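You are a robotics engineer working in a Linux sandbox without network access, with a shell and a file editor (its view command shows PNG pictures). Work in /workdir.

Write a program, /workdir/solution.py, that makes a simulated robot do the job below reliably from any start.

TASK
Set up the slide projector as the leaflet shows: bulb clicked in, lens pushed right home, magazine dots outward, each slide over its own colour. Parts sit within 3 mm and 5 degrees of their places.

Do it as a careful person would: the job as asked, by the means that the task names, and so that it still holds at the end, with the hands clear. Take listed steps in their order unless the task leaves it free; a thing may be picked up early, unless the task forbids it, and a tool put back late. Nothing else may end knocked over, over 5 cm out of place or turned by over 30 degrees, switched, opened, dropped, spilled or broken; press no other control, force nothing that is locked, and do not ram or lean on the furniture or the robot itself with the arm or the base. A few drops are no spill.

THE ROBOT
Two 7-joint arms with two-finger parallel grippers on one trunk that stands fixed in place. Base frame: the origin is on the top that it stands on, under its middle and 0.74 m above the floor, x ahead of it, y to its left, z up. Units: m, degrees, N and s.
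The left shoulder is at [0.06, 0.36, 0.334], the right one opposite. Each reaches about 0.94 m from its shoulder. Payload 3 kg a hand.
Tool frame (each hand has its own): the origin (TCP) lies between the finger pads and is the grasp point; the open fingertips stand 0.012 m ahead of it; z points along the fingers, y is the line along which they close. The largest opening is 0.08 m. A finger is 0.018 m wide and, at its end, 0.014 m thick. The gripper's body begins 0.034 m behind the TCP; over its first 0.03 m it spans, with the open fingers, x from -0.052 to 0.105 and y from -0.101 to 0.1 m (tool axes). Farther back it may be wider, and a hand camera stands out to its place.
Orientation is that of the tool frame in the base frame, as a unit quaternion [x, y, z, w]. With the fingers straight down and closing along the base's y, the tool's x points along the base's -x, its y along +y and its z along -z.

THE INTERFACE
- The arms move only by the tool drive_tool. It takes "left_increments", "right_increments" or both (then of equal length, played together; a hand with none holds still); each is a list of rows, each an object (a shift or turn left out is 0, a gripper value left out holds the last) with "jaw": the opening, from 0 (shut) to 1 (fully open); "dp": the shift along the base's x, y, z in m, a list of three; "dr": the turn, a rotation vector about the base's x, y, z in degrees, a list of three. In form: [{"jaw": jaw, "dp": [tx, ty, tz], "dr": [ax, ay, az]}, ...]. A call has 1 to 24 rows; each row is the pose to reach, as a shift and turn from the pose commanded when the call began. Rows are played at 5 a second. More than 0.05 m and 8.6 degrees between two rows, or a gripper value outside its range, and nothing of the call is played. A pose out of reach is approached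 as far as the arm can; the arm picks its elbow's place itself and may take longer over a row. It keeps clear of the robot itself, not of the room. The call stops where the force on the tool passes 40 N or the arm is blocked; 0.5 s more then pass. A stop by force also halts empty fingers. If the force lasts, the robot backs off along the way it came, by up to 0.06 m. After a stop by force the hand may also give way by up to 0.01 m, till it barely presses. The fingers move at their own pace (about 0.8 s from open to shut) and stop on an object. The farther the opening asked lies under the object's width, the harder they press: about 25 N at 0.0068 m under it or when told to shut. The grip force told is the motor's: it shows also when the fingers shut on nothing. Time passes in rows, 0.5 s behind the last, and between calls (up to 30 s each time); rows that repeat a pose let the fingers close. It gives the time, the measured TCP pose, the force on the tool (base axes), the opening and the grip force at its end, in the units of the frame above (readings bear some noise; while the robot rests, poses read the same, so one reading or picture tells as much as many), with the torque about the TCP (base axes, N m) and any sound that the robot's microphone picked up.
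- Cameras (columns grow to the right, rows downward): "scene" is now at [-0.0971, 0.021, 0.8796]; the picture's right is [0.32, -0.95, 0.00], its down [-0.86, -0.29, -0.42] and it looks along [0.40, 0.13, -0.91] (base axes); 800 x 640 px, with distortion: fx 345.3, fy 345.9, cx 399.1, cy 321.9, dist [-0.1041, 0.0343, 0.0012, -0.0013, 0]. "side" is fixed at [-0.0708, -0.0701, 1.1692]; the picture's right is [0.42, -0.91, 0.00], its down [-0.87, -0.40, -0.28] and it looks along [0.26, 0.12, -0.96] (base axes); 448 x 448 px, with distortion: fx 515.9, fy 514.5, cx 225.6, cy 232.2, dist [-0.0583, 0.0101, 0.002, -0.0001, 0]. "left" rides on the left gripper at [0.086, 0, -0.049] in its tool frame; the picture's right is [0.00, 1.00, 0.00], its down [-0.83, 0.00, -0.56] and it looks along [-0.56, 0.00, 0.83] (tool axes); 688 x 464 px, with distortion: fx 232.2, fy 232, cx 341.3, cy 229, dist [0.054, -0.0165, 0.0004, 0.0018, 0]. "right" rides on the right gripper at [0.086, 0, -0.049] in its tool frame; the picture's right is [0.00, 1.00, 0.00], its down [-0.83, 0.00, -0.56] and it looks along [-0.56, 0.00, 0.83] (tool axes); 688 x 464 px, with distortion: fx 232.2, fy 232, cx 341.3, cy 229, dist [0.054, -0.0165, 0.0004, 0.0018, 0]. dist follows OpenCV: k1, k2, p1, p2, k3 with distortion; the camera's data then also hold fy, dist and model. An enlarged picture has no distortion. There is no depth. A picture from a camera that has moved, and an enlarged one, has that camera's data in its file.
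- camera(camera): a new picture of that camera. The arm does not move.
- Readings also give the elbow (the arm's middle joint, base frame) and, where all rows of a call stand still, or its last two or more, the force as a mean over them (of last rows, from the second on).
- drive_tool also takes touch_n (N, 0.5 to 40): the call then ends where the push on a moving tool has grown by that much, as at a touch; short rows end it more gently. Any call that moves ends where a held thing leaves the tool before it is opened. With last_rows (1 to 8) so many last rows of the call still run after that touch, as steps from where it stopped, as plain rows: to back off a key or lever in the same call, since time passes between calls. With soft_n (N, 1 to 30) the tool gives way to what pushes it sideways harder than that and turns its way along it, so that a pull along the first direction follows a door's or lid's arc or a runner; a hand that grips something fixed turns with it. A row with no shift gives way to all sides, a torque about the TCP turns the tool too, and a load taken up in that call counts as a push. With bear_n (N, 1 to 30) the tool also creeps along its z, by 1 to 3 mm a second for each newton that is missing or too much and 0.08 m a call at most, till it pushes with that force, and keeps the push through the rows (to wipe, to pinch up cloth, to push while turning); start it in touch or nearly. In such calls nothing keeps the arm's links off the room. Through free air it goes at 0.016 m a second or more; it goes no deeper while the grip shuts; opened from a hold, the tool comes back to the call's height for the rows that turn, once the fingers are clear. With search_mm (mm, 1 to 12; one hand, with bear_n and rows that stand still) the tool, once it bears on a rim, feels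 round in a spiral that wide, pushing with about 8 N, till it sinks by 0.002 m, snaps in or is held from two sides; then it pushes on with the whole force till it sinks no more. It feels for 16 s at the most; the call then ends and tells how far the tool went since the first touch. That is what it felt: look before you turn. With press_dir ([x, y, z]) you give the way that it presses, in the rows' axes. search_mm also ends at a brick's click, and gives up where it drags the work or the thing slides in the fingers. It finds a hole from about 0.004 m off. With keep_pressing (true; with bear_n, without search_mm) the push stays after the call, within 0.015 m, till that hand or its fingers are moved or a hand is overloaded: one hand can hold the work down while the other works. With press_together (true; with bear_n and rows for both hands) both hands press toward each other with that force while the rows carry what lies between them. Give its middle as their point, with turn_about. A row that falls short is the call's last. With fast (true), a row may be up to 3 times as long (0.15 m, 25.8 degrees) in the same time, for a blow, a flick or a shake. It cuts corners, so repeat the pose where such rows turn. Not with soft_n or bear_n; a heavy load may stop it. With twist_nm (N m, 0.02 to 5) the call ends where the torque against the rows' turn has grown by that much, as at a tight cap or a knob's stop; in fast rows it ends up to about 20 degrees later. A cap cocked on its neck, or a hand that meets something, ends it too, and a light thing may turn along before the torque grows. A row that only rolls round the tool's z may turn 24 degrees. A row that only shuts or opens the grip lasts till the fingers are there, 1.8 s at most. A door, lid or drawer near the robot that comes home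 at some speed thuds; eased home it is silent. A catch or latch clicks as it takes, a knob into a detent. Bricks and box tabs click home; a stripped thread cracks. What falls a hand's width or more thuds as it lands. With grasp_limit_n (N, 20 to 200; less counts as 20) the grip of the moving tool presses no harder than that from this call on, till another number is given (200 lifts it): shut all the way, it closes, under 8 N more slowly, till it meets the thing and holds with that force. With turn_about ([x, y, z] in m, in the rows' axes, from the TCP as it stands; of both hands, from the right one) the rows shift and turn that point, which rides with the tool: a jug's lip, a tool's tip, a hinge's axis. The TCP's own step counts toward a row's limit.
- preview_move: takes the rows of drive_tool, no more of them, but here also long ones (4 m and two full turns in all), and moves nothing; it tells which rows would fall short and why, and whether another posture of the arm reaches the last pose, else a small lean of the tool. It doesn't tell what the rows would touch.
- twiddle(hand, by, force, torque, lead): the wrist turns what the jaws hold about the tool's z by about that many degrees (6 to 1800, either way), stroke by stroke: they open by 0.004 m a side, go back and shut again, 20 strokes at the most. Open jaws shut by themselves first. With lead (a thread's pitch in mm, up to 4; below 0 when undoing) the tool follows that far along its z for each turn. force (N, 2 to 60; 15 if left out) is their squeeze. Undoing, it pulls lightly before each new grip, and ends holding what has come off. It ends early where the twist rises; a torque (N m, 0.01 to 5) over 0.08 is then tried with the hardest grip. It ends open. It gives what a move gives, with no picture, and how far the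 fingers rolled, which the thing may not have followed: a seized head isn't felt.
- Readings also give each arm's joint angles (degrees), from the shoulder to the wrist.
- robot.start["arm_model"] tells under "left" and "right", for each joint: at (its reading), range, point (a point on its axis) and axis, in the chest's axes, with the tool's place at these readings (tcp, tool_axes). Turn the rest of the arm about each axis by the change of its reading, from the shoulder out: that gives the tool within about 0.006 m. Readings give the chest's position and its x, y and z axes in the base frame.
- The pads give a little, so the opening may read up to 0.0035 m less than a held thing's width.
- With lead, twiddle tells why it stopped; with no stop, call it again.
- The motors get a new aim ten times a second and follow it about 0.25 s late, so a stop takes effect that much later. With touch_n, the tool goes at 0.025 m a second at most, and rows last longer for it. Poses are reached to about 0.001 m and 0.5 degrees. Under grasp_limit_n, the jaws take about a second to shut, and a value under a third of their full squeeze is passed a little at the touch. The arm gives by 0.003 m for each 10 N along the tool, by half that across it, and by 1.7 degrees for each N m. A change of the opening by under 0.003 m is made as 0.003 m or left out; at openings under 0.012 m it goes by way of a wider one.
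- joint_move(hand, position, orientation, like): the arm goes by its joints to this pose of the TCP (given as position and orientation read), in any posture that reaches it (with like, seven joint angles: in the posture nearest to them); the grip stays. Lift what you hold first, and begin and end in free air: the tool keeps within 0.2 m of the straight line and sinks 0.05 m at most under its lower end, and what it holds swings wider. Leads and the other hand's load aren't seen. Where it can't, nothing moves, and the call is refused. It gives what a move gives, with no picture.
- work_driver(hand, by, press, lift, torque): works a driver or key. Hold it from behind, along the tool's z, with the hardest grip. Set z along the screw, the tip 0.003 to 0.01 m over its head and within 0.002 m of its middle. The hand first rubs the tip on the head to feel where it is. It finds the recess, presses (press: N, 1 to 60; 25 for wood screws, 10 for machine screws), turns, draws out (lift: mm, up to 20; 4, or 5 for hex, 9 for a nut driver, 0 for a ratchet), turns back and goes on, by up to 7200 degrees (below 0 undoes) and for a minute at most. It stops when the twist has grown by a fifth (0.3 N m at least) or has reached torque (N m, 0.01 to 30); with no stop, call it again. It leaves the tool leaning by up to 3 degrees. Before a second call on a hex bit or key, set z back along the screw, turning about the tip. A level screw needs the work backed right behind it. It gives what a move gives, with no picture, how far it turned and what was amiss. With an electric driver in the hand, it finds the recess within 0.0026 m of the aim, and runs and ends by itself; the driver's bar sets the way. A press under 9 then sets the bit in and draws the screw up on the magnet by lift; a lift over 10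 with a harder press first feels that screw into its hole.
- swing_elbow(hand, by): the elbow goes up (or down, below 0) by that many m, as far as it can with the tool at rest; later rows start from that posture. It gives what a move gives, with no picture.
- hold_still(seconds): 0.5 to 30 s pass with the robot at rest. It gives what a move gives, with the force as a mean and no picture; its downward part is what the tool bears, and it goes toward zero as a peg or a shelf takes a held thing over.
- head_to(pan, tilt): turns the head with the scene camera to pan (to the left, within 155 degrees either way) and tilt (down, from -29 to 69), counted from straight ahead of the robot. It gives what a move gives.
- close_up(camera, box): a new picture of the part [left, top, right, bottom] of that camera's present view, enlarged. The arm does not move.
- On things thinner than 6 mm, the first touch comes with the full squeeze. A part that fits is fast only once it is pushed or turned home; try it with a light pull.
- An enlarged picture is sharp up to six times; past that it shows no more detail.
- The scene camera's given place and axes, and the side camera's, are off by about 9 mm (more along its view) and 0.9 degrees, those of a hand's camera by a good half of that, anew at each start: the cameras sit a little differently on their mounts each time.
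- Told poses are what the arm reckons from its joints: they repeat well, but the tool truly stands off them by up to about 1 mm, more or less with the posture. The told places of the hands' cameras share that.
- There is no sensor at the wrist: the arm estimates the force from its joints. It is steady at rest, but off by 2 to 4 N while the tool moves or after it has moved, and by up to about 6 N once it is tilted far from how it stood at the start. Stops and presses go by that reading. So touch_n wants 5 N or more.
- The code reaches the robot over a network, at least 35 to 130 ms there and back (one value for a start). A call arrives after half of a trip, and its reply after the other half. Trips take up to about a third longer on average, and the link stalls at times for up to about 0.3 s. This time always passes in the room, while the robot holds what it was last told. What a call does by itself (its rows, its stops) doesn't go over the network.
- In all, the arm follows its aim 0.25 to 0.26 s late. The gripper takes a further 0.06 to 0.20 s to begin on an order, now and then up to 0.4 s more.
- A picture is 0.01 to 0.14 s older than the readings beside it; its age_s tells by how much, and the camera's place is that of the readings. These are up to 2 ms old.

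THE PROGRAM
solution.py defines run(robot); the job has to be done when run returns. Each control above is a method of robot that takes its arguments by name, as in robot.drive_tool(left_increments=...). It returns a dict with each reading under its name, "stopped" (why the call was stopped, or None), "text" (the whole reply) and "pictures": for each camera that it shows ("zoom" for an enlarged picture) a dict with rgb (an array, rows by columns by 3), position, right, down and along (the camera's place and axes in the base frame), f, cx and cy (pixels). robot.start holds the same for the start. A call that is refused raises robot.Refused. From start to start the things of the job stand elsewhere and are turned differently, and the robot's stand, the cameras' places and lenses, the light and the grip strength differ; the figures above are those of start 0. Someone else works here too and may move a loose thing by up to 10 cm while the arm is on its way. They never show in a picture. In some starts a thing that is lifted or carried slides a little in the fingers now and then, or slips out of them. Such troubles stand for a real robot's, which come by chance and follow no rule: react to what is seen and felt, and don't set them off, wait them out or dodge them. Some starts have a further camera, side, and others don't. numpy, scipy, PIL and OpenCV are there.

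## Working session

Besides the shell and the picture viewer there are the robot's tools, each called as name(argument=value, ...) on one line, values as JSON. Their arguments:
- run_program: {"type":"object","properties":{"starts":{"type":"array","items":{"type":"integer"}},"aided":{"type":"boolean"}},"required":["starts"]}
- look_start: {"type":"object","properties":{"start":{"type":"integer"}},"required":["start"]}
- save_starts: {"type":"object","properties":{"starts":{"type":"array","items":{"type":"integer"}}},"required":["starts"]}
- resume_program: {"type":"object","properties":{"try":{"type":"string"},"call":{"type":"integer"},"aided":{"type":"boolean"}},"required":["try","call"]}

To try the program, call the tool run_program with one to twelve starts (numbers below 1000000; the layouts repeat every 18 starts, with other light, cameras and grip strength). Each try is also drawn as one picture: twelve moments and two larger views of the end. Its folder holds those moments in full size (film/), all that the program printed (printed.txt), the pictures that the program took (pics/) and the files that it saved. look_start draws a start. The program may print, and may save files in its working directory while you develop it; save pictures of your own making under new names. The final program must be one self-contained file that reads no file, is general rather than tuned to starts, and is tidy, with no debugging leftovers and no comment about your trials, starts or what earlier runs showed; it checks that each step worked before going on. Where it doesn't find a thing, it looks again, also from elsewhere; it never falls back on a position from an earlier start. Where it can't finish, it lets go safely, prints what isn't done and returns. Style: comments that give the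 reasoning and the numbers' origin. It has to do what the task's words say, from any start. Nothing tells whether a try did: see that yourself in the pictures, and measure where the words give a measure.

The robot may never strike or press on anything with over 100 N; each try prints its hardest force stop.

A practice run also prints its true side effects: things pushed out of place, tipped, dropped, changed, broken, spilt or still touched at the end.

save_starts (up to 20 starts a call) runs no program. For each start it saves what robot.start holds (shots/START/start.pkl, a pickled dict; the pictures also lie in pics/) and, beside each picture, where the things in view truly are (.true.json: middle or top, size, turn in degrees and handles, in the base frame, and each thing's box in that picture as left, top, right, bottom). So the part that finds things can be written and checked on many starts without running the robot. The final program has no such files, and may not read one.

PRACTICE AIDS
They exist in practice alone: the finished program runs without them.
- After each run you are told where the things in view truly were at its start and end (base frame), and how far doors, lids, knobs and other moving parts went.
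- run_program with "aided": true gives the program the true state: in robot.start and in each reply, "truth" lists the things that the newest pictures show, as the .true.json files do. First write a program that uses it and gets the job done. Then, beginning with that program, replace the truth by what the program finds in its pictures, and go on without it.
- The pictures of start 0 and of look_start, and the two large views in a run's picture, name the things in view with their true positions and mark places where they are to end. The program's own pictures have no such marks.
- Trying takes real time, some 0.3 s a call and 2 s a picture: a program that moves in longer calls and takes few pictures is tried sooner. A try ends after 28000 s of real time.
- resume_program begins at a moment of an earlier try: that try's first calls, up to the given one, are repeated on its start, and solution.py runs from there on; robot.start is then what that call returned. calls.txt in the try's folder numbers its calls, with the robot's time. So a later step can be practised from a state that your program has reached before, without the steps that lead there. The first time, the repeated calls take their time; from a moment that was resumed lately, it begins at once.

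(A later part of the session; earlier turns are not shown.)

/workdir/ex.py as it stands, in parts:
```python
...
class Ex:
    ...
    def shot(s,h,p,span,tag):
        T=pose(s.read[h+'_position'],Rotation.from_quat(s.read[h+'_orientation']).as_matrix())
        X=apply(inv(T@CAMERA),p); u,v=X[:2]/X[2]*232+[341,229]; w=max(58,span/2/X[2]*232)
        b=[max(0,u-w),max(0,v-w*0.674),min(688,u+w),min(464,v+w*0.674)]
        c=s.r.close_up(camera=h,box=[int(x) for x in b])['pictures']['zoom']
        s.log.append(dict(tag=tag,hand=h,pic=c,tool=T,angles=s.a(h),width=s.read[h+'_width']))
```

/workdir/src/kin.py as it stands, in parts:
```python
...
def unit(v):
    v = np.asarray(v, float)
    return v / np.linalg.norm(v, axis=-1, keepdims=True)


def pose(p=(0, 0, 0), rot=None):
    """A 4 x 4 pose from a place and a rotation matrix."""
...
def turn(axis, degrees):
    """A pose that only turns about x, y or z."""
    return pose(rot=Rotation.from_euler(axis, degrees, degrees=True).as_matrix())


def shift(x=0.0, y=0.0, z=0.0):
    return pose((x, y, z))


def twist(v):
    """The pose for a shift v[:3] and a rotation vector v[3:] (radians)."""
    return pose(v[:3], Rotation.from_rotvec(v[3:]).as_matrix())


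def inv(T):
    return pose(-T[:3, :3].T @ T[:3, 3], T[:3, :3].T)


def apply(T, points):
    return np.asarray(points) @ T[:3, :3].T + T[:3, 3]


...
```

View /workdir/v/a.png

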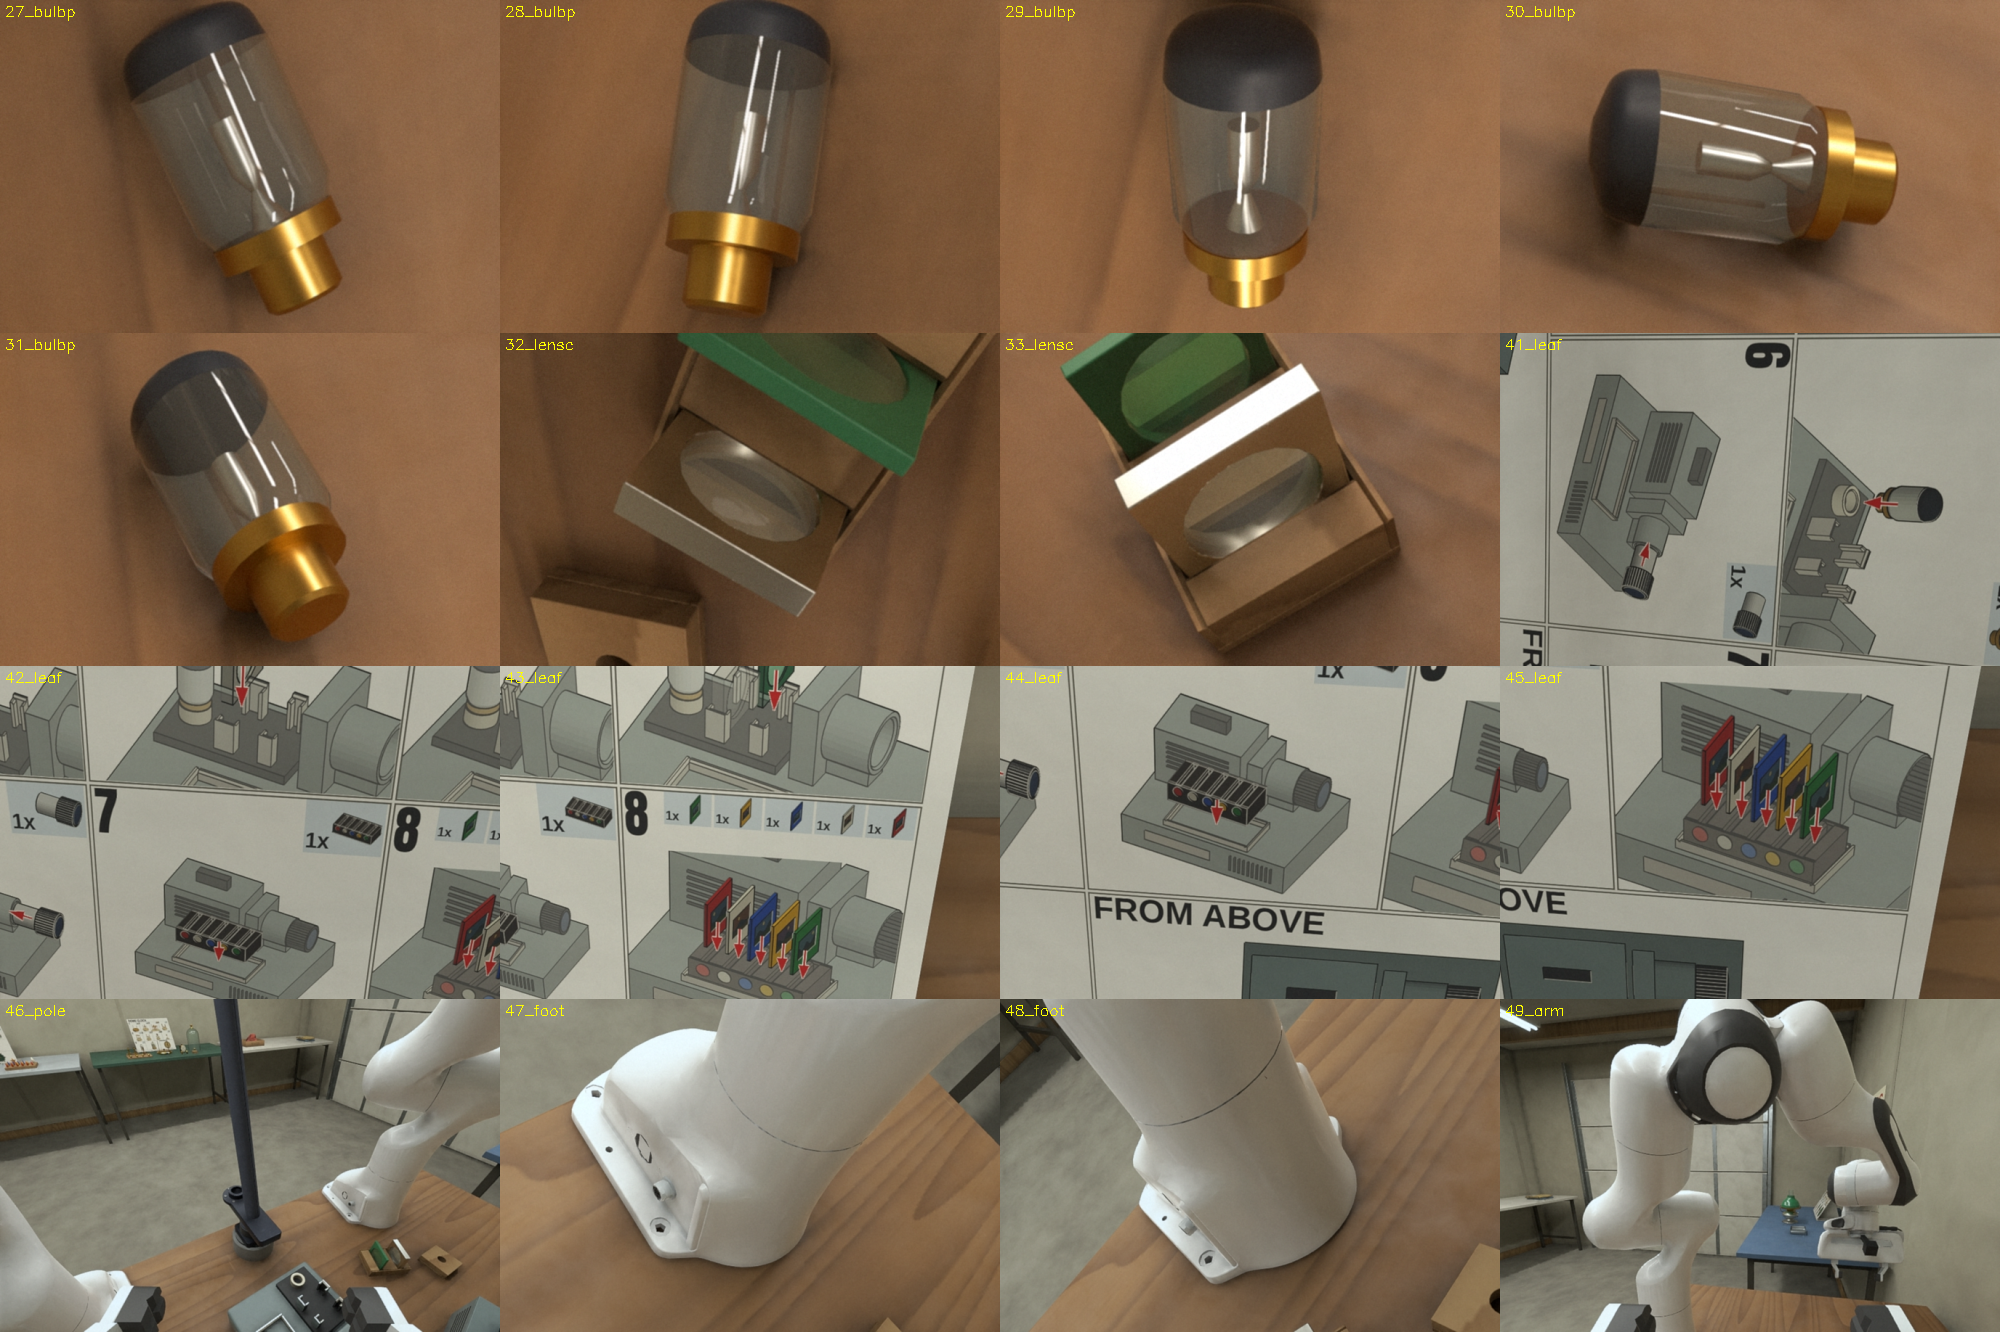

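```bash
cd /workdir; cat > ba.py <<'E'
import numpy as np, pickle, cv2, sys, itertools
from scipy.spatial.transform import Rotation
from scipy.optimize import least_squares
exec(open('src/kin.py').read())
np.set_printoptions(precision=3,suppress=True,linewidth=200)
def campose(c):
    return pose(c['position'],Rotation.from_matrix(np.array([c['right'],c['down'],c['along']]).T).as_matrix())
def ba(L):
    sift=cv2.SIFT_create(3000,contrastThreshold=0.008)
    F=[]
    for l in L:
        g=cv2.cvtColor(l['pic']['rgb'],cv2.COLOR_RGB2GRAY); g=cv2.GaussianBlur(g,(0,0),0.7)
        k,d=sift.detectAndCompute(g,None); c=l['pic']
        uv=np.array([p.pt for p in k])
        F.append((np.column_stack([(uv-[c['cx'],c['cy']])/c['f'],np.ones(len(uv))]),d,campose(c)))
    M=[]
    for i,j in itertools.combinations(range(len(L)),2):
        m=cv2.BFMatcher().knnMatch(F[i][1],F[j][1],k=2)
        for a,b in m:
            if a.distance<0.72*b.distance: M.append((i,j,a.queryIdx,a.trainIdx))
    M=np.array(M)
    A=np.array([F[i][0][q] for i,j,q,t in M]);B=np.array([F[j][0][t] for i,j,q,t in M])
    C=np.array([f[2] for f in F])
    def res(x,full=False):
        T=C@twist(x[:6])
        Ti,Tj=T[M[:,0]],T[M[:,1]]
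        a=unit(np.einsum('nij,nj->ni',Ti[:,:3,:3],A));b=unit(np.einsum('nij,nj->ni',Tj[:,:3,:3],B))
        d=Tj[:,:3,3]-Ti[:,:3,3]; n=np.cross(a,b); nn=np.linalg.norm(n,axis=1)
        s=np.einsum('ni,ni->n',np.cross(d,b),n)/nn**2
        P=Ti[:,:3,3]+s[:,None]*a
        e=np.einsum('ni,ni->n',d,n)/nn*1000
        if full: return e,P,nn
        return e
    e,P,nn=res(np.zeros(6),True)
    keep=(np.abs(e)<25)&(P[:,2]>-0.05)&(P[:,2]<0.3)&(nn>0.1)
    M,A,B=M[keep],A[keep],B[keep]
    x=np.zeros(6)
    for s in (4,2,1,.4): x=least_squares(lambda x:np.r_[res(x),x[:3]/0.01,x[3:]/0.02],x,loss='cauchy',f_scale=s,x_scale=0.001).x
    e,P,nn=res(x,True); ok=np.abs(e)<0.8
    print(len(M),ok.sum(),np.median(np.abs(e)),x[:3]*1000,np.degrees(x[3:]))
    h=np.histogram(P[ok,2]*1000,np.arange(-6,70,1.0)); print([(b,int(n)) for n,b in zip(*h) if n>3])
    return x
if __name__=='__main__':
    out={}
    for n,f in ((1,'runs/007_start1/survey1.pkl'),(5,'runs/008_start5/survey2.pkl')):
        L=pickle.load(open(f,'rb'))
        for h in('left','right'):
            out[n,h]=ba([l for l in L if l['hand']==h and l['tag'] not in('fing','fingers','arm','pole')])
    pickle.dump(out,open('mounts.pkl','wb'))
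E
python3 ba.py
```

```text
27 10 7.35843932225118 [-12.815 -10.303  -5.408] [-2.421  2.008  0.563]
[]
987 327 4.047438648606418 [ 1.075 -3.97   9.724] [-0.094  0.163 -0.487]
[(np.float64(-2.0), 4), (np.float64(0.0), 9), (np.float64(1.0), 9), (np.float64(2.0), 6), (np.float64(14.0), 4), (np.float64(33.0), 5), (np.float64(50.0), 4), (np.float64(51.0), 4), (np.float64(58.0), 10), (np.float64(66.0), 4)]
348 193 0.6507598142140962 [ -0.387 -45.555 179.827] [-1.627  0.796  0.865]
[(np.float64(13.0), 9), (np.float64(14.0), 12), (np.float64(15.0), 83), (np.float64(16.0), 36), (np.float64(31.0), 9), (np.float64(42.0), 5), (np.float64(60.0), 4)]
1589 1248 0.17729646538134947 [  0.338 -11.889  46.724] [-0.193  0.179 -0.094]
[(np.float64(4.0), 4), (np.float64(5.0), 4), (np.float64(45.0), 7), (np.float64(48.0), 4), (np.float64(54.0), 4), (np.float64(59.0), 4), (np.float64(60.0), 5), (np.float64(64.0), 8), (np.float64(65.0), 4), (np.float64(66.0), 6), (np.float64(67.0), 10), (np.float64(68.0), 6)]
```

```bash
cd /workdir; cat > rect.py <<'E'
import numpy as np, pickle, cv2
from scipy.spatial.transform import Rotation
exec(open('src/kin.py').read())
from ba import campose
def rect(c,T,ur,vr,s,mount=np.zeros(6),grid=10,gain=1.0):
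    # plane z=0 of T; u along x, v along y (up); mm
    C=campose(c)@twist(mount)
    u,v=np.meshgrid(np.arange(ur[0],ur[1],s),np.arange(vr[1],vr[0],-s))
    X=apply(inv(C)@T,np.stack([u,v,0*u],-1)/1000)
    o=cv2.remap(np.ascontiguousarray(c['rgb'][...,::-1]),(X[...,0]/X[...,2]*c['f']+c['cx']).astype('f4'),(X[...,1]/X[...,2]*c['f']+c['cy']).astype('f4'),cv2.INTER_CUBIC)
    o=np.clip(o*gain,0,255).astype(np.uint8); g=o.copy()
    for a in range(int(np.ceil(ur[0]/grid))*grid,int(ur[1]),grid):
        x=int(round((a-ur[0])/s)); cv2.line(g,(x,0),(x,o.shape[0]),(0,255,0),1); cv2.putText(o,str(a),(x+1,10),0,0.35,(0,255,255))
    for a in range(int(np.ceil(vr[0]/grid))*grid,int(vr[1]),grid):
        y=int(round((vr[1]-a)/s)); cv2.line(g,(0,y),(o.shape[1],y),(0,255,0),1); cv2.putText(o,str(a),(0,y-1),0,0.35,(0,255,255))
    return cv2.addWeighted(o,0.8,g,0.2,0)
E
cat > t6.py <<'E'
from rect import *
L=pickle.load(open('runs/008_start5/survey2.pkl','rb'))
P=pose([0.253,-0.03,0])@turn('z',4)
ims=[rect(L[i]['pic'],P@shift(z=0.04),(-140,140),(-110,110),0.3) for i in (35,37)]
for i in(35,37): print(apply(inv(P),L[i]['pic']['position']))
cv2.imwrite('v/a.png',np.hstack(ims))
E
python3 t6.py
```

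```text
[ 0.001 -0.     0.299]
[ 0.001 -0.     0.3  ]
```

View /workdir/v/a.png

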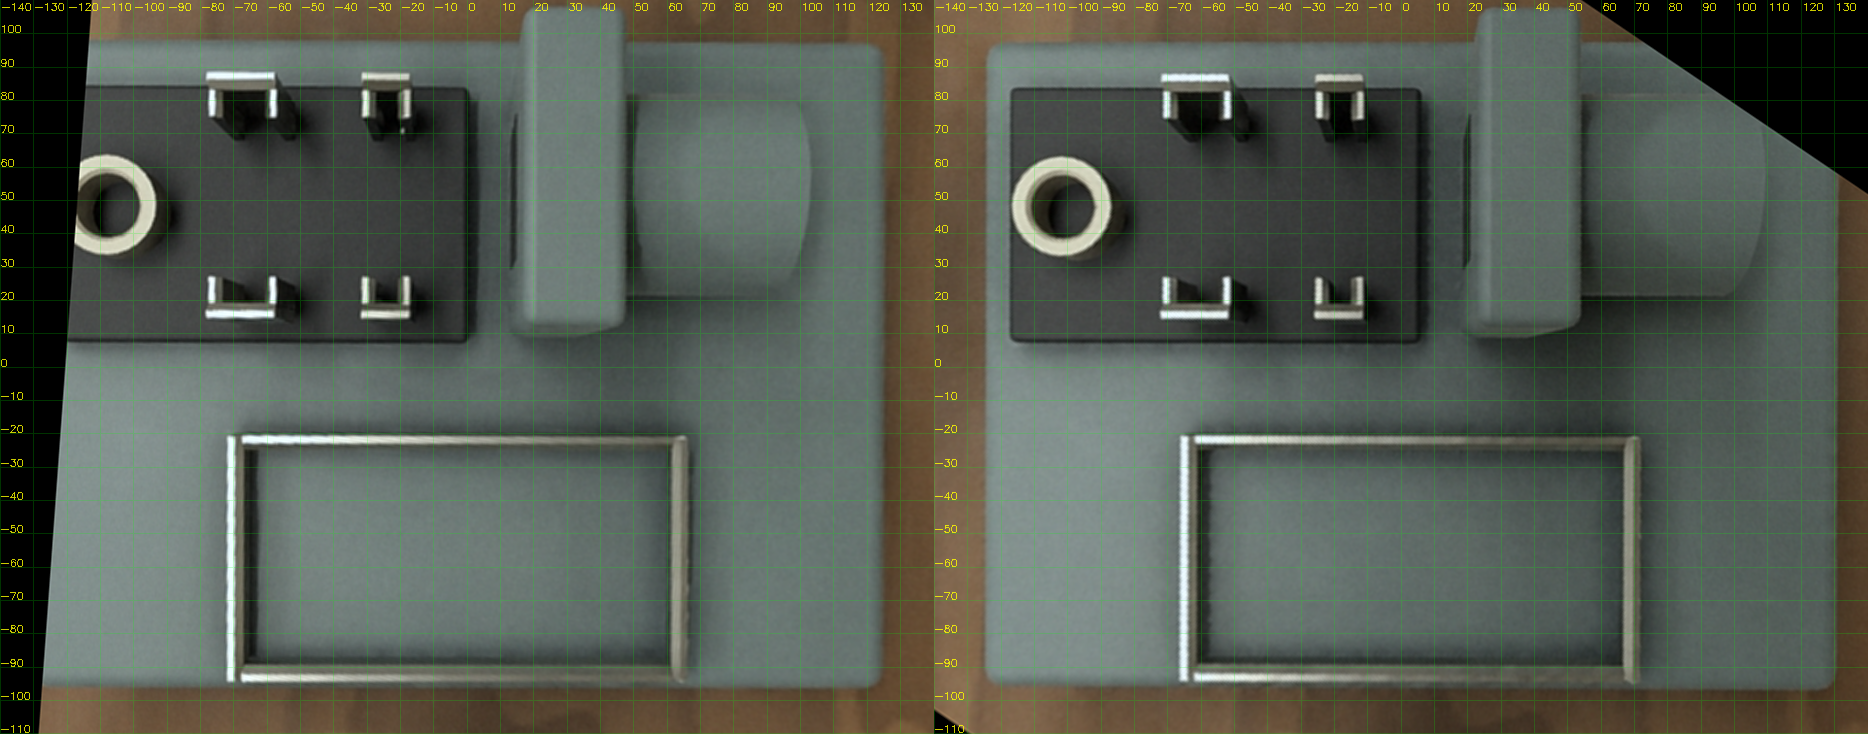

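```bash
cd /workdir; cat > src/edges.py <<'E'


# ---------------------------------------------------------------- fitting a part's edges to pictures
class Shape:
    """A part as the camera sees it: points on its edges, and convex solids that hide what lies behind.

    Each point has the edge's direction, the normals of the two faces that meet there, a radius if the edge
    is rounded, and a tone. A rounded edge, and a cylinder's flank, show only as an outline. The tone says
    how the part differs from whatever lies beyond its outline (see Shot.channels); 0 stands for unknown.
    All sizes are given in mm.
    """

    def __init__(self, spacing=2.0):
        self.spacing, self.rows, self.solids = spacing, [], []

    def edge(self, points, along, normal1, normal2, radius=0.0, tone=(0, 0, 0), outline=False):
        points = np.atleast_2d(points) / 1000
        for side in (1, -1) if radius else (0,):
            columns = [along, normal1, normal2, tone, [radius / 1000, side, outline]]
            self.rows.append(np.hstack([points] + [np.broadcast_to(c, points.shape) for c in columns]))

    def line(self, a, b, *args, **kwargs):
        a, b = np.array(a, float), np.array(b, float)
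        n = max(1, int(round(np.linalg.norm(b - a) / self.spacing)))
        self.edge(a + (np.arange(n)[:, None] + 0.5) / n * (b - a), unit(b - a), *args, **kwargs)

    def solid(self, corners):
        planes = ConvexHull(np.array(corners, float) / 1000).equations
        self.solids.append(np.unique(planes.round(7), axis=0))

    def block(self, x0, x1, y0, y1, z0, z1, radius=0.0, edges=True, **kwargs):
        low, high = np.minimum([x0, y0, z0], [x1, y1, z1]), np.maximum([x0, y0, z0], [x1, y1, z1])
        signs = np.array(list(itertools.product((-1, 1), repeat=3)))
        middle, half = (low + high) / 2, (high - low) / 2 - radius
        self.solid([middle + s * (half + radius * axis) for s in signs for axis in np.eye(3)])
        for i, j, k in ((0, 1, 2), (1, 2, 0), (2, 0, 1)) if edges else ():
            for s in signs[signs[:, i] < 0]:
                n1, n2 = np.eye(3)[j] * s[j], np.eye(3)[k] * s[k]
                a = middle + s * half
                self.line(a, a + 2 * half * np.eye(3)[i], n1, n2, radius, **kwargs)

    def bar(self, section, start, end, axes, ends=True, **kwargs):
        """A convex section (a, b) drawn out from start to end; axes names the axes of a, b and the length."""
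        A = np.eye(3)[["xyz".index(c) for c in axes]]
        section = np.array(section, float)
        self.solid([np.append(p, c) @ A for p in section for c in (start, end)])
        sides = np.roll(section, -1, 0) - section
        normals = unit(sides[:, ::-1] * [1, -1])
        normals *= np.sign((normals * (section - section.mean(0))).sum(1))[:, None]
        normals = np.column_stack([normals, np.zeros(len(section))]) @ A
        for i, p in enumerate(section):
            self.line(np.append(p, start) @ A, np.append(p, end) @ A, normals[i - 1], normals[i], **kwargs)
            for c, way in ((start, np.sign(start - end)), (end, np.sign(end - start))) if ends else ():
                self.line(np.append(p, c) @ A, np.append(p + sides[i], c) @ A, normals[i], way * A[2], **kwargs)

    def ring(self, centre, axis, r, at, normal1, normal2, radius=0.0, **kwargs):
        """A circular edge about an axis; the normals are (outward, along the axis)."""
        u, v, w = np.roll(np.eye(3), -"xyz".index(axis) - 1, 0)
        angle = np.linspace(0, 2 * np.pi, max(8, int(2 * np.pi * r / self.spacing)), endpoint=False)[:, None]
        out = np.cos(angle) * u + np.sin(angle) * v
        n1, n2 = (unit(n[0] * out + n[1] * w) for n in (normal1, normal2))
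        self.edge(centre + at * w + r * out, np.cross(w, out), n1, n2, radius, **kwargs)
        return centre + at * w + r * out

    def drum(self, centre, axis, r, start, end, rims=(True, True), flanks=True, hides=True, **kwargs):
        u, v, w = np.roll(np.eye(3), -"xyz".index(axis) - 1, 0)
        centre = np.array(centre, float)
        if hides:
            self.solid([centre + c * w + r * (np.cos(a) * u + np.sin(a) * v)
                        for a in np.arange(16) * np.pi / 8 for c in (start, end)])
        if flanks:
            self.line(centre + start * w, centre + end * w, [0, 0, 0], [0, 0, 0], r, **kwargs)
        for shown, at, way in zip(rims, (start, end), (-1, 1)):
            if shown:
                self.ring(centre, axis, r, at, (1, 0), (0, way), **kwargs)

    def seen_from(self, eye):
        """Edge points as seen from eye, their directions, outward normals and tones, and which of them show."""
        rows = np.vstack(self.rows)
        points, along, n1, n2, tone = (rows[:, i:i + 3] for i in range(0, 15, 3))
        radius, side, outline = rows[:, 15:].T
        view = eye - points
        across = view - (view * along).sum(1)[:, None] * along
        distance = np.maximum(np.linalg.norm(across, axis=1), 1e-6)
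        across /= distance[:, None]
        lean = np.minimum(radius / distance, 1)[:, None]
        out = lean * across + np.sqrt(1 - lean ** 2) * side[:, None] * np.cross(along, across)
        front1, front2 = (n1 * view).sum(1) > 0, (n2 * view).sum(1) > 0
        rounded = radius > 0
        shows = np.where(rounded, ((out * n1).sum(1) >= 0) & ((out * n2).sum(1) >= 0),
                         np.where(outline > 0, front1 != front2, front1 | front2))
        shows &= distance > 0.25 * np.linalg.norm(view, axis=1)  # an edge seen end-on tells nothing
        points = points + radius[:, None] * out
        shows[shows] = ~hidden(points[shows], eye, self.solids)
        tone = tone * (rounded | (front1 != front2))[:, None]
        return points, along, np.where(rounded[:, None], out, n1 + n2), tone, shows


def hidden(points, eye, solids, skin=0.0003):
    """Which points have a convex solid between them and the eye; a solid's skin doesn't hide."""
    out = np.zeros(len(points), bool)
    for planes in solids:
        here = points @ planes[:, :3].T + planes[:, 3] + skin
        there = planes[:, :3] @ eye + planes[:, 3] + skin
        with np.errstate(divide="ignore", invalid="ignore"):
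            cross = here / (here - there)
        enter = np.where(here > 0, np.where(there > 0, 2, cross), 0).max(1)
        leave = np.where((there > 0) & (here <= 0), cross, 1).min(1)
        out |= enter < leave
    return out


def box_solids(boxes):
    """Boxes as convex solids."""
    return [np.column_stack([n, -n @ T[:3, 3] - np.tile(half, 2)])
            for T, half in boxes for n in [np.vstack([T[:3, :3].T, -T[:3, :3].T])]]


class Shot:
    """An enlarged picture (these have no distortion) and where it was taken from."""

    def __init__(self, picture, mount=np.eye(4)):
        axes = np.array([picture["right"], picture["down"], picture["along"]], float).T
        self.told = pose(picture["position"], Rotation.from_matrix(axes).as_matrix())
        self.pose = self.told @ mount
        self.rgb = np.asarray(picture["rgb"])
        self.f, self.centre = picture["f"], np.array([picture["cx"], picture["cy"]])
        self.size = np.array(self.rgb.shape[1::-1])
        self.screens, self.balls = [], np.zeros((0, 4))  # the robot's own parts, which may be in the way
        r, g, b = np.moveaxis(np.log(cv2.GaussianBlur(self.rgb.astype(np.float32), (0, 0), 0.8) + 30), -1, 0)
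        # Brightness, warmth and greenness. Shade changes only the first, so the two others weigh more.
        self.channels = np.dstack([(r + g + b) / 3, (r - b) * 1.2, (g - (r + b) / 2) * 1.5])

    @property
    def eye(self):
        return self.pose[:3, 3]

    def project(self, points):
        local = apply(inv(self.pose), points)
        return local[..., :2] / np.maximum(local[..., 2:], 1e-4) * self.f + self.centre

    def rays(self, pixels):
        xy = (np.asarray(pixels, float) - self.centre) / self.f
        return np.concatenate([xy, np.ones_like(xy[..., :1])], -1) @ self.pose[:3, :3].T

    def on_level(self, pixels, z):
        """Where the pixels' rays meet the level z."""
        rays = self.rays(pixels)
        return self.eye + rays * ((z - self.eye[2]) / np.minimum(rays[..., 2], -1e-3))[..., None]

    def sees(self, points, screens=(), border=4):
        pixels = self.project(points)
        ok = ((pixels > border) & (pixels < self.size - 1 - border)).all(1)
        ok[ok] = ~hidden(points[ok], self.eye, self.screens + list(screens))
        if len(self.balls):
            way = points - self.eye
            to_ball = self.balls[:, :3] - self.eye
            s = np.clip(way @ to_ball.T / (way ** 2).sum(1)[:, None], 0, 1)
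            miss = np.linalg.norm(s[..., None] * way[:, None] - to_ball, axis=-1)
            ok &= (miss > self.balls[:, 3]).all(1)
        return ok

    def sample(self, image, pixels):
        flat = pixels.reshape(-1, pixels.shape[-2], 2).astype(np.float32)
        values = cv2.remap(image, flat[..., 0], flat[..., 1], cv2.INTER_LINEAR, borderMode=cv2.BORDER_REPLICATE)
        return values.reshape(pixels.shape[:-1] + image.shape[2:])


class Marks:
    """For each visible edge point of a posed shape: the picture's best edges across it, within `reach` (m)."""

    def __init__(self, shape, T, shot, reach, screens=(), most=900):
        points, along, outward, tone, shows = shape.seen_from(apply(inv(T), shot.eye))
        self.expected = shows.sum()
        shows[shows] = shot.sees(apply(T, points[shows]), screens)
        self.index = np.nonzero(shows)[0]
        if len(self.index) > most:
            self.index = self.index[np.linspace(0, len(self.index) - 1, most).astype(int)]
        self.shot, self.points, self.share = shot, points[self.index], shows.sum() / max(self.expected, 1)
        along, outward, tone = along[self.index], outward[self.index], tone[self.index]
        self.pixels = shot.project(apply(T, self.points))
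        if not len(self.index):
            return
        tangent = unit(shot.project(apply(T, self.points + 1e-4 * along)) - self.pixels + 1e-12)
        self.normal = tangent[:, ::-1] * [1, -1]
        beyond = shot.project(apply(T, self.points + 1e-4 * outward)) - self.pixels
        self.normal *= np.where((beyond * self.normal).sum(1) < 0, -1, 1)[:, None]
        self.scale = shot.f / np.median(apply(inv(shot.pose) @ T, self.points)[:, 2])  # pixels for a metre
        n = int(np.ceil(max(reach * self.scale, 3))) + 2
        across = self.pixels[:, None] + np.arange(-n, n + 1)[:, None] * self.normal[:, None]
        profile = np.mean([shot.sample(shot.channels, across + s * tangent[:, None]) for s in range(-4, 5, 2)], 0)
        step = profile[:, :-2] - profile[:, 2:]
        slope = np.linalg.norm(step, axis=-1)
        left, middle, right = slope[:, :-2], slope[:, 1:-1], slope[:, 2:]
        # Any clear edge counts about the same; a step of 0.06 (a few grey levels) counts half.
        strength = np.where((middle > left) & (middle >= right), middle ** 2 / (middle ** 2 + 0.06 ** 2), 0)
        strength *= np.where((step[:, 1:-1] * tone[:, None]).sum(-1) < 0, 0.1, 1)
        offset = np.arange(-n + 2, n - 1) + 0.5 * (left - right) / np.minimum(left - 2 * middle + right, -1e-9)
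        best = np.argsort(-strength, 1)[:, :6]
        self.strength = np.take_along_axis(strength, best, 1)
        self.offset = np.where(self.strength > 0, np.take_along_axis(offset, best, 1), 1e3)

    def shifts(self, T):
        """How far each point moves across its edge, in pixels, if the part stands at T."""
        return ((self.shot.project(apply(T, self.points)) - self.pixels) * self.normal).sum(1)

    def slopes(self, T):
        return np.stack([(self.shifts(T @ twist(d * 1e-5)) - self.shifts(T)) * 1e5 for d in np.eye(6)], 1)

    def width(self, blur):
        return max(blur * self.scale, 0.8)

    def agreement(self, shifts, blur):
        """For each point, 0 to 1: how well an edge of the picture lies within about `blur` (m) of it."""
        return self.strength / (1 + ((self.offset - shifts[..., None]) / self.width(blur)) ** 2) ** 2


def fit(shape, T, shots, spread, reach, screens=(), prior=None, blur=0.00025):
    """Move a shape until its edges lie on the pictures' edges.

    spread is how far the true pose may be from `prior` (T if left out) along and about the shape's own axes,
    in m and degrees; reach is how far the edges are sought. Gives the pose, the share of the visible edge
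    points that found an edge there, and the share of the shape's edges that were in view.
    """
    spread = np.append(spread[:3], np.radians(spread[3:])) + 1e-7
    prior = T if prior is None else prior
    rng = np.random.default_rng(0)

    def departure(T):
        D = inv(prior) @ T
        return np.append(D[:3, 3], Rotation.from_matrix(D[:3, :3]).as_rotvec())

    for stage in range(4):
        marks = [m for m in (Marks(shape, T, s, reach, screens) for s in shots) if len(m.index) >= 8]
        if not marks:
            return T, 0.0, 0.0
        slopes = [m.slopes(T) for m in marks]
        count = sum(len(m.index) for m in marks)
        move, start = np.zeros(6), departure(T)
        if stage == 0 and reach > 0.001:
            # Parallel edges make false fits, so try many poses at once and close in on the best few.
            leverage = np.sqrt(np.mean(np.vstack([(J / m.scale) ** 2 for J, m in zip(slopes, marks)]), 0))
            step, kept = np.minimum(spread, 0.4 * reach / (leverage + 1e-9)), np.zeros((1, 6))
            for narrow in (1, 0.45, 0.2, 0.1):
                tries = np.vstack([kept, kept[rng.integers(len(kept), size=500)] + rng.normal(size=(500, 6)) * step * narrow])
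                score = sum(m.agreement((tries @ J.T).astype(np.float32), max(reach * narrow * 0.25, blur)).max(-1).sum(-1)
                            for J, m in zip(slopes, marks)) / count
                kept = tries[np.argsort(0.002 * (((tries + start) / spread) ** 2).sum(1) - score)[:12]]
            move = kept[0]
        for width in (2.5, 2, 1.5, 1, 1, 1) if stage < 2 else (1, 1, 1):
            H, g = np.diag(spread ** -2.0), -(move + start) / spread ** 2
            for J, m in zip(slopes, marks):
                shifts = J @ move
                w = m.agreement(shifts, blur * width)
                pull = (w * (m.offset - shifts[:, None])).sum(1) / (w.sum(1) + 1e-9)
                # Neighbouring points err alike, so ten of them count as one measurement.
                w = w.max(1) / m.width(blur) ** 2 * 0.1
                H += (J.T * w) @ J
                g += J.T @ (w * pull)
            move = move + np.linalg.solve(H, g)
        T = T @ twist(move)
        reach = max(reach / 3, 4 * blur)
    found = sum(m.agreement(J @ move, 2 * blur).max(1).sum() for J, m in zip(slopes, marks)) / count
    return T, found, max(m.share for m in marks)
E
cat > src/head.py <<'E'
import itertools

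import cv2
import numpy as np
from scipy import ndimage
from scipy.spatial import ConvexHull
from scipy.spatial.transform import Rotation


E
cat > dev.py <<'E'
import pickle,time,sys,json,glob,os
for f in ('head','kin','room','edges'): exec(open(f'/workdir/src/{f}.py').read())
np.set_printoptions(precision=3,suppress=True,linewidth=200)
def draw(shot,items,scale=1,gain=1.0):
    im=cv2.resize(np.clip(shot.rgb[...,::-1]*gain,0,255).astype(np.uint8),None,fx=scale,fy=scale,interpolation=cv2.INTER_CUBIC)
    for shape,T in items:
        m=Marks(shape,T,shot,0.001,most=5000)
        if not len(m.index): continue
        ag=m.agreement(np.zeros(len(m.index)),0.0005).max(1)
        for p,a in zip(m.pixels,ag):
            cv2.circle(im,tuple(((p+0.5)*scale*16-8).astype(int)),16,(0,255,0) if a>0.4 else (0,0,255),-1,cv2.LINE_AA,4)
    return im
def sheet(ims,cols,out='v/a.png',w=None):
    if w: ims=[cv2.resize(i,(w,int(i.shape[0]*w/i.shape[1])),interpolation=cv2.INTER_AREA) for i in ims]
    h=max(i.shape[0] for i in ims);w=max(i.shape[1] for i in ims)
    ims=[cv2.copyMakeBorder(i,0,h-i.shape[0],0,w-i.shape[1],cv2.BORDER_CONSTANT) for i in ims]
    while len(ims)%cols: ims.append(np.zeros_like(ims[0]))
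    cv2.imwrite(out,np.vstack([np.hstack(ims[i:i+cols]) for i in range(0,len(ims),cols)]))
E
cat > t7.py <<'E'
from dev import *
from rect import rect
# triangulate hand-picked points on nominal mounts, from oblique views of start 1
L=pickle.load(open('runs/007_start1/survey1.pkl','rb'))
P=pose([0.288,0.007,0])@turn('z',-74)
for i in (3,6,8,10,11,12): print(i,apply(inv(P),L[i]['pic']['position']))
# plane y=45 (x along u, z along v)
V=P@shift(y=0.045)@turn('x',90)
ims=[rect(L[i]['pic'],V,(-130,130),(20,140),0.3) for i in (6,12)]
V=P@shift(y=0.016)@turn('x',90)
ims+=[rect(L[i]['pic'],V,(-130,0),(30,90),0.15) for i in (8,)]
V=P@shift(x=0.085)@turn('z',90)@turn('x',90)
ims+=[rect(L[i]['pic'],V,(-10,100),(30,130),0.25) for i in (10,)]
sheet(ims,2)
E
python3 t7.py
```

```text
3 [ 0.173 -0.001  0.256]
6 [-0.    -0.174  0.256]
8 [-0.045 -0.081  0.175]
10 [0.216 0.039 0.17 ]
11 [ 0.164 -0.064  0.183]
12 [ 0.06  -0.098  0.196]
```

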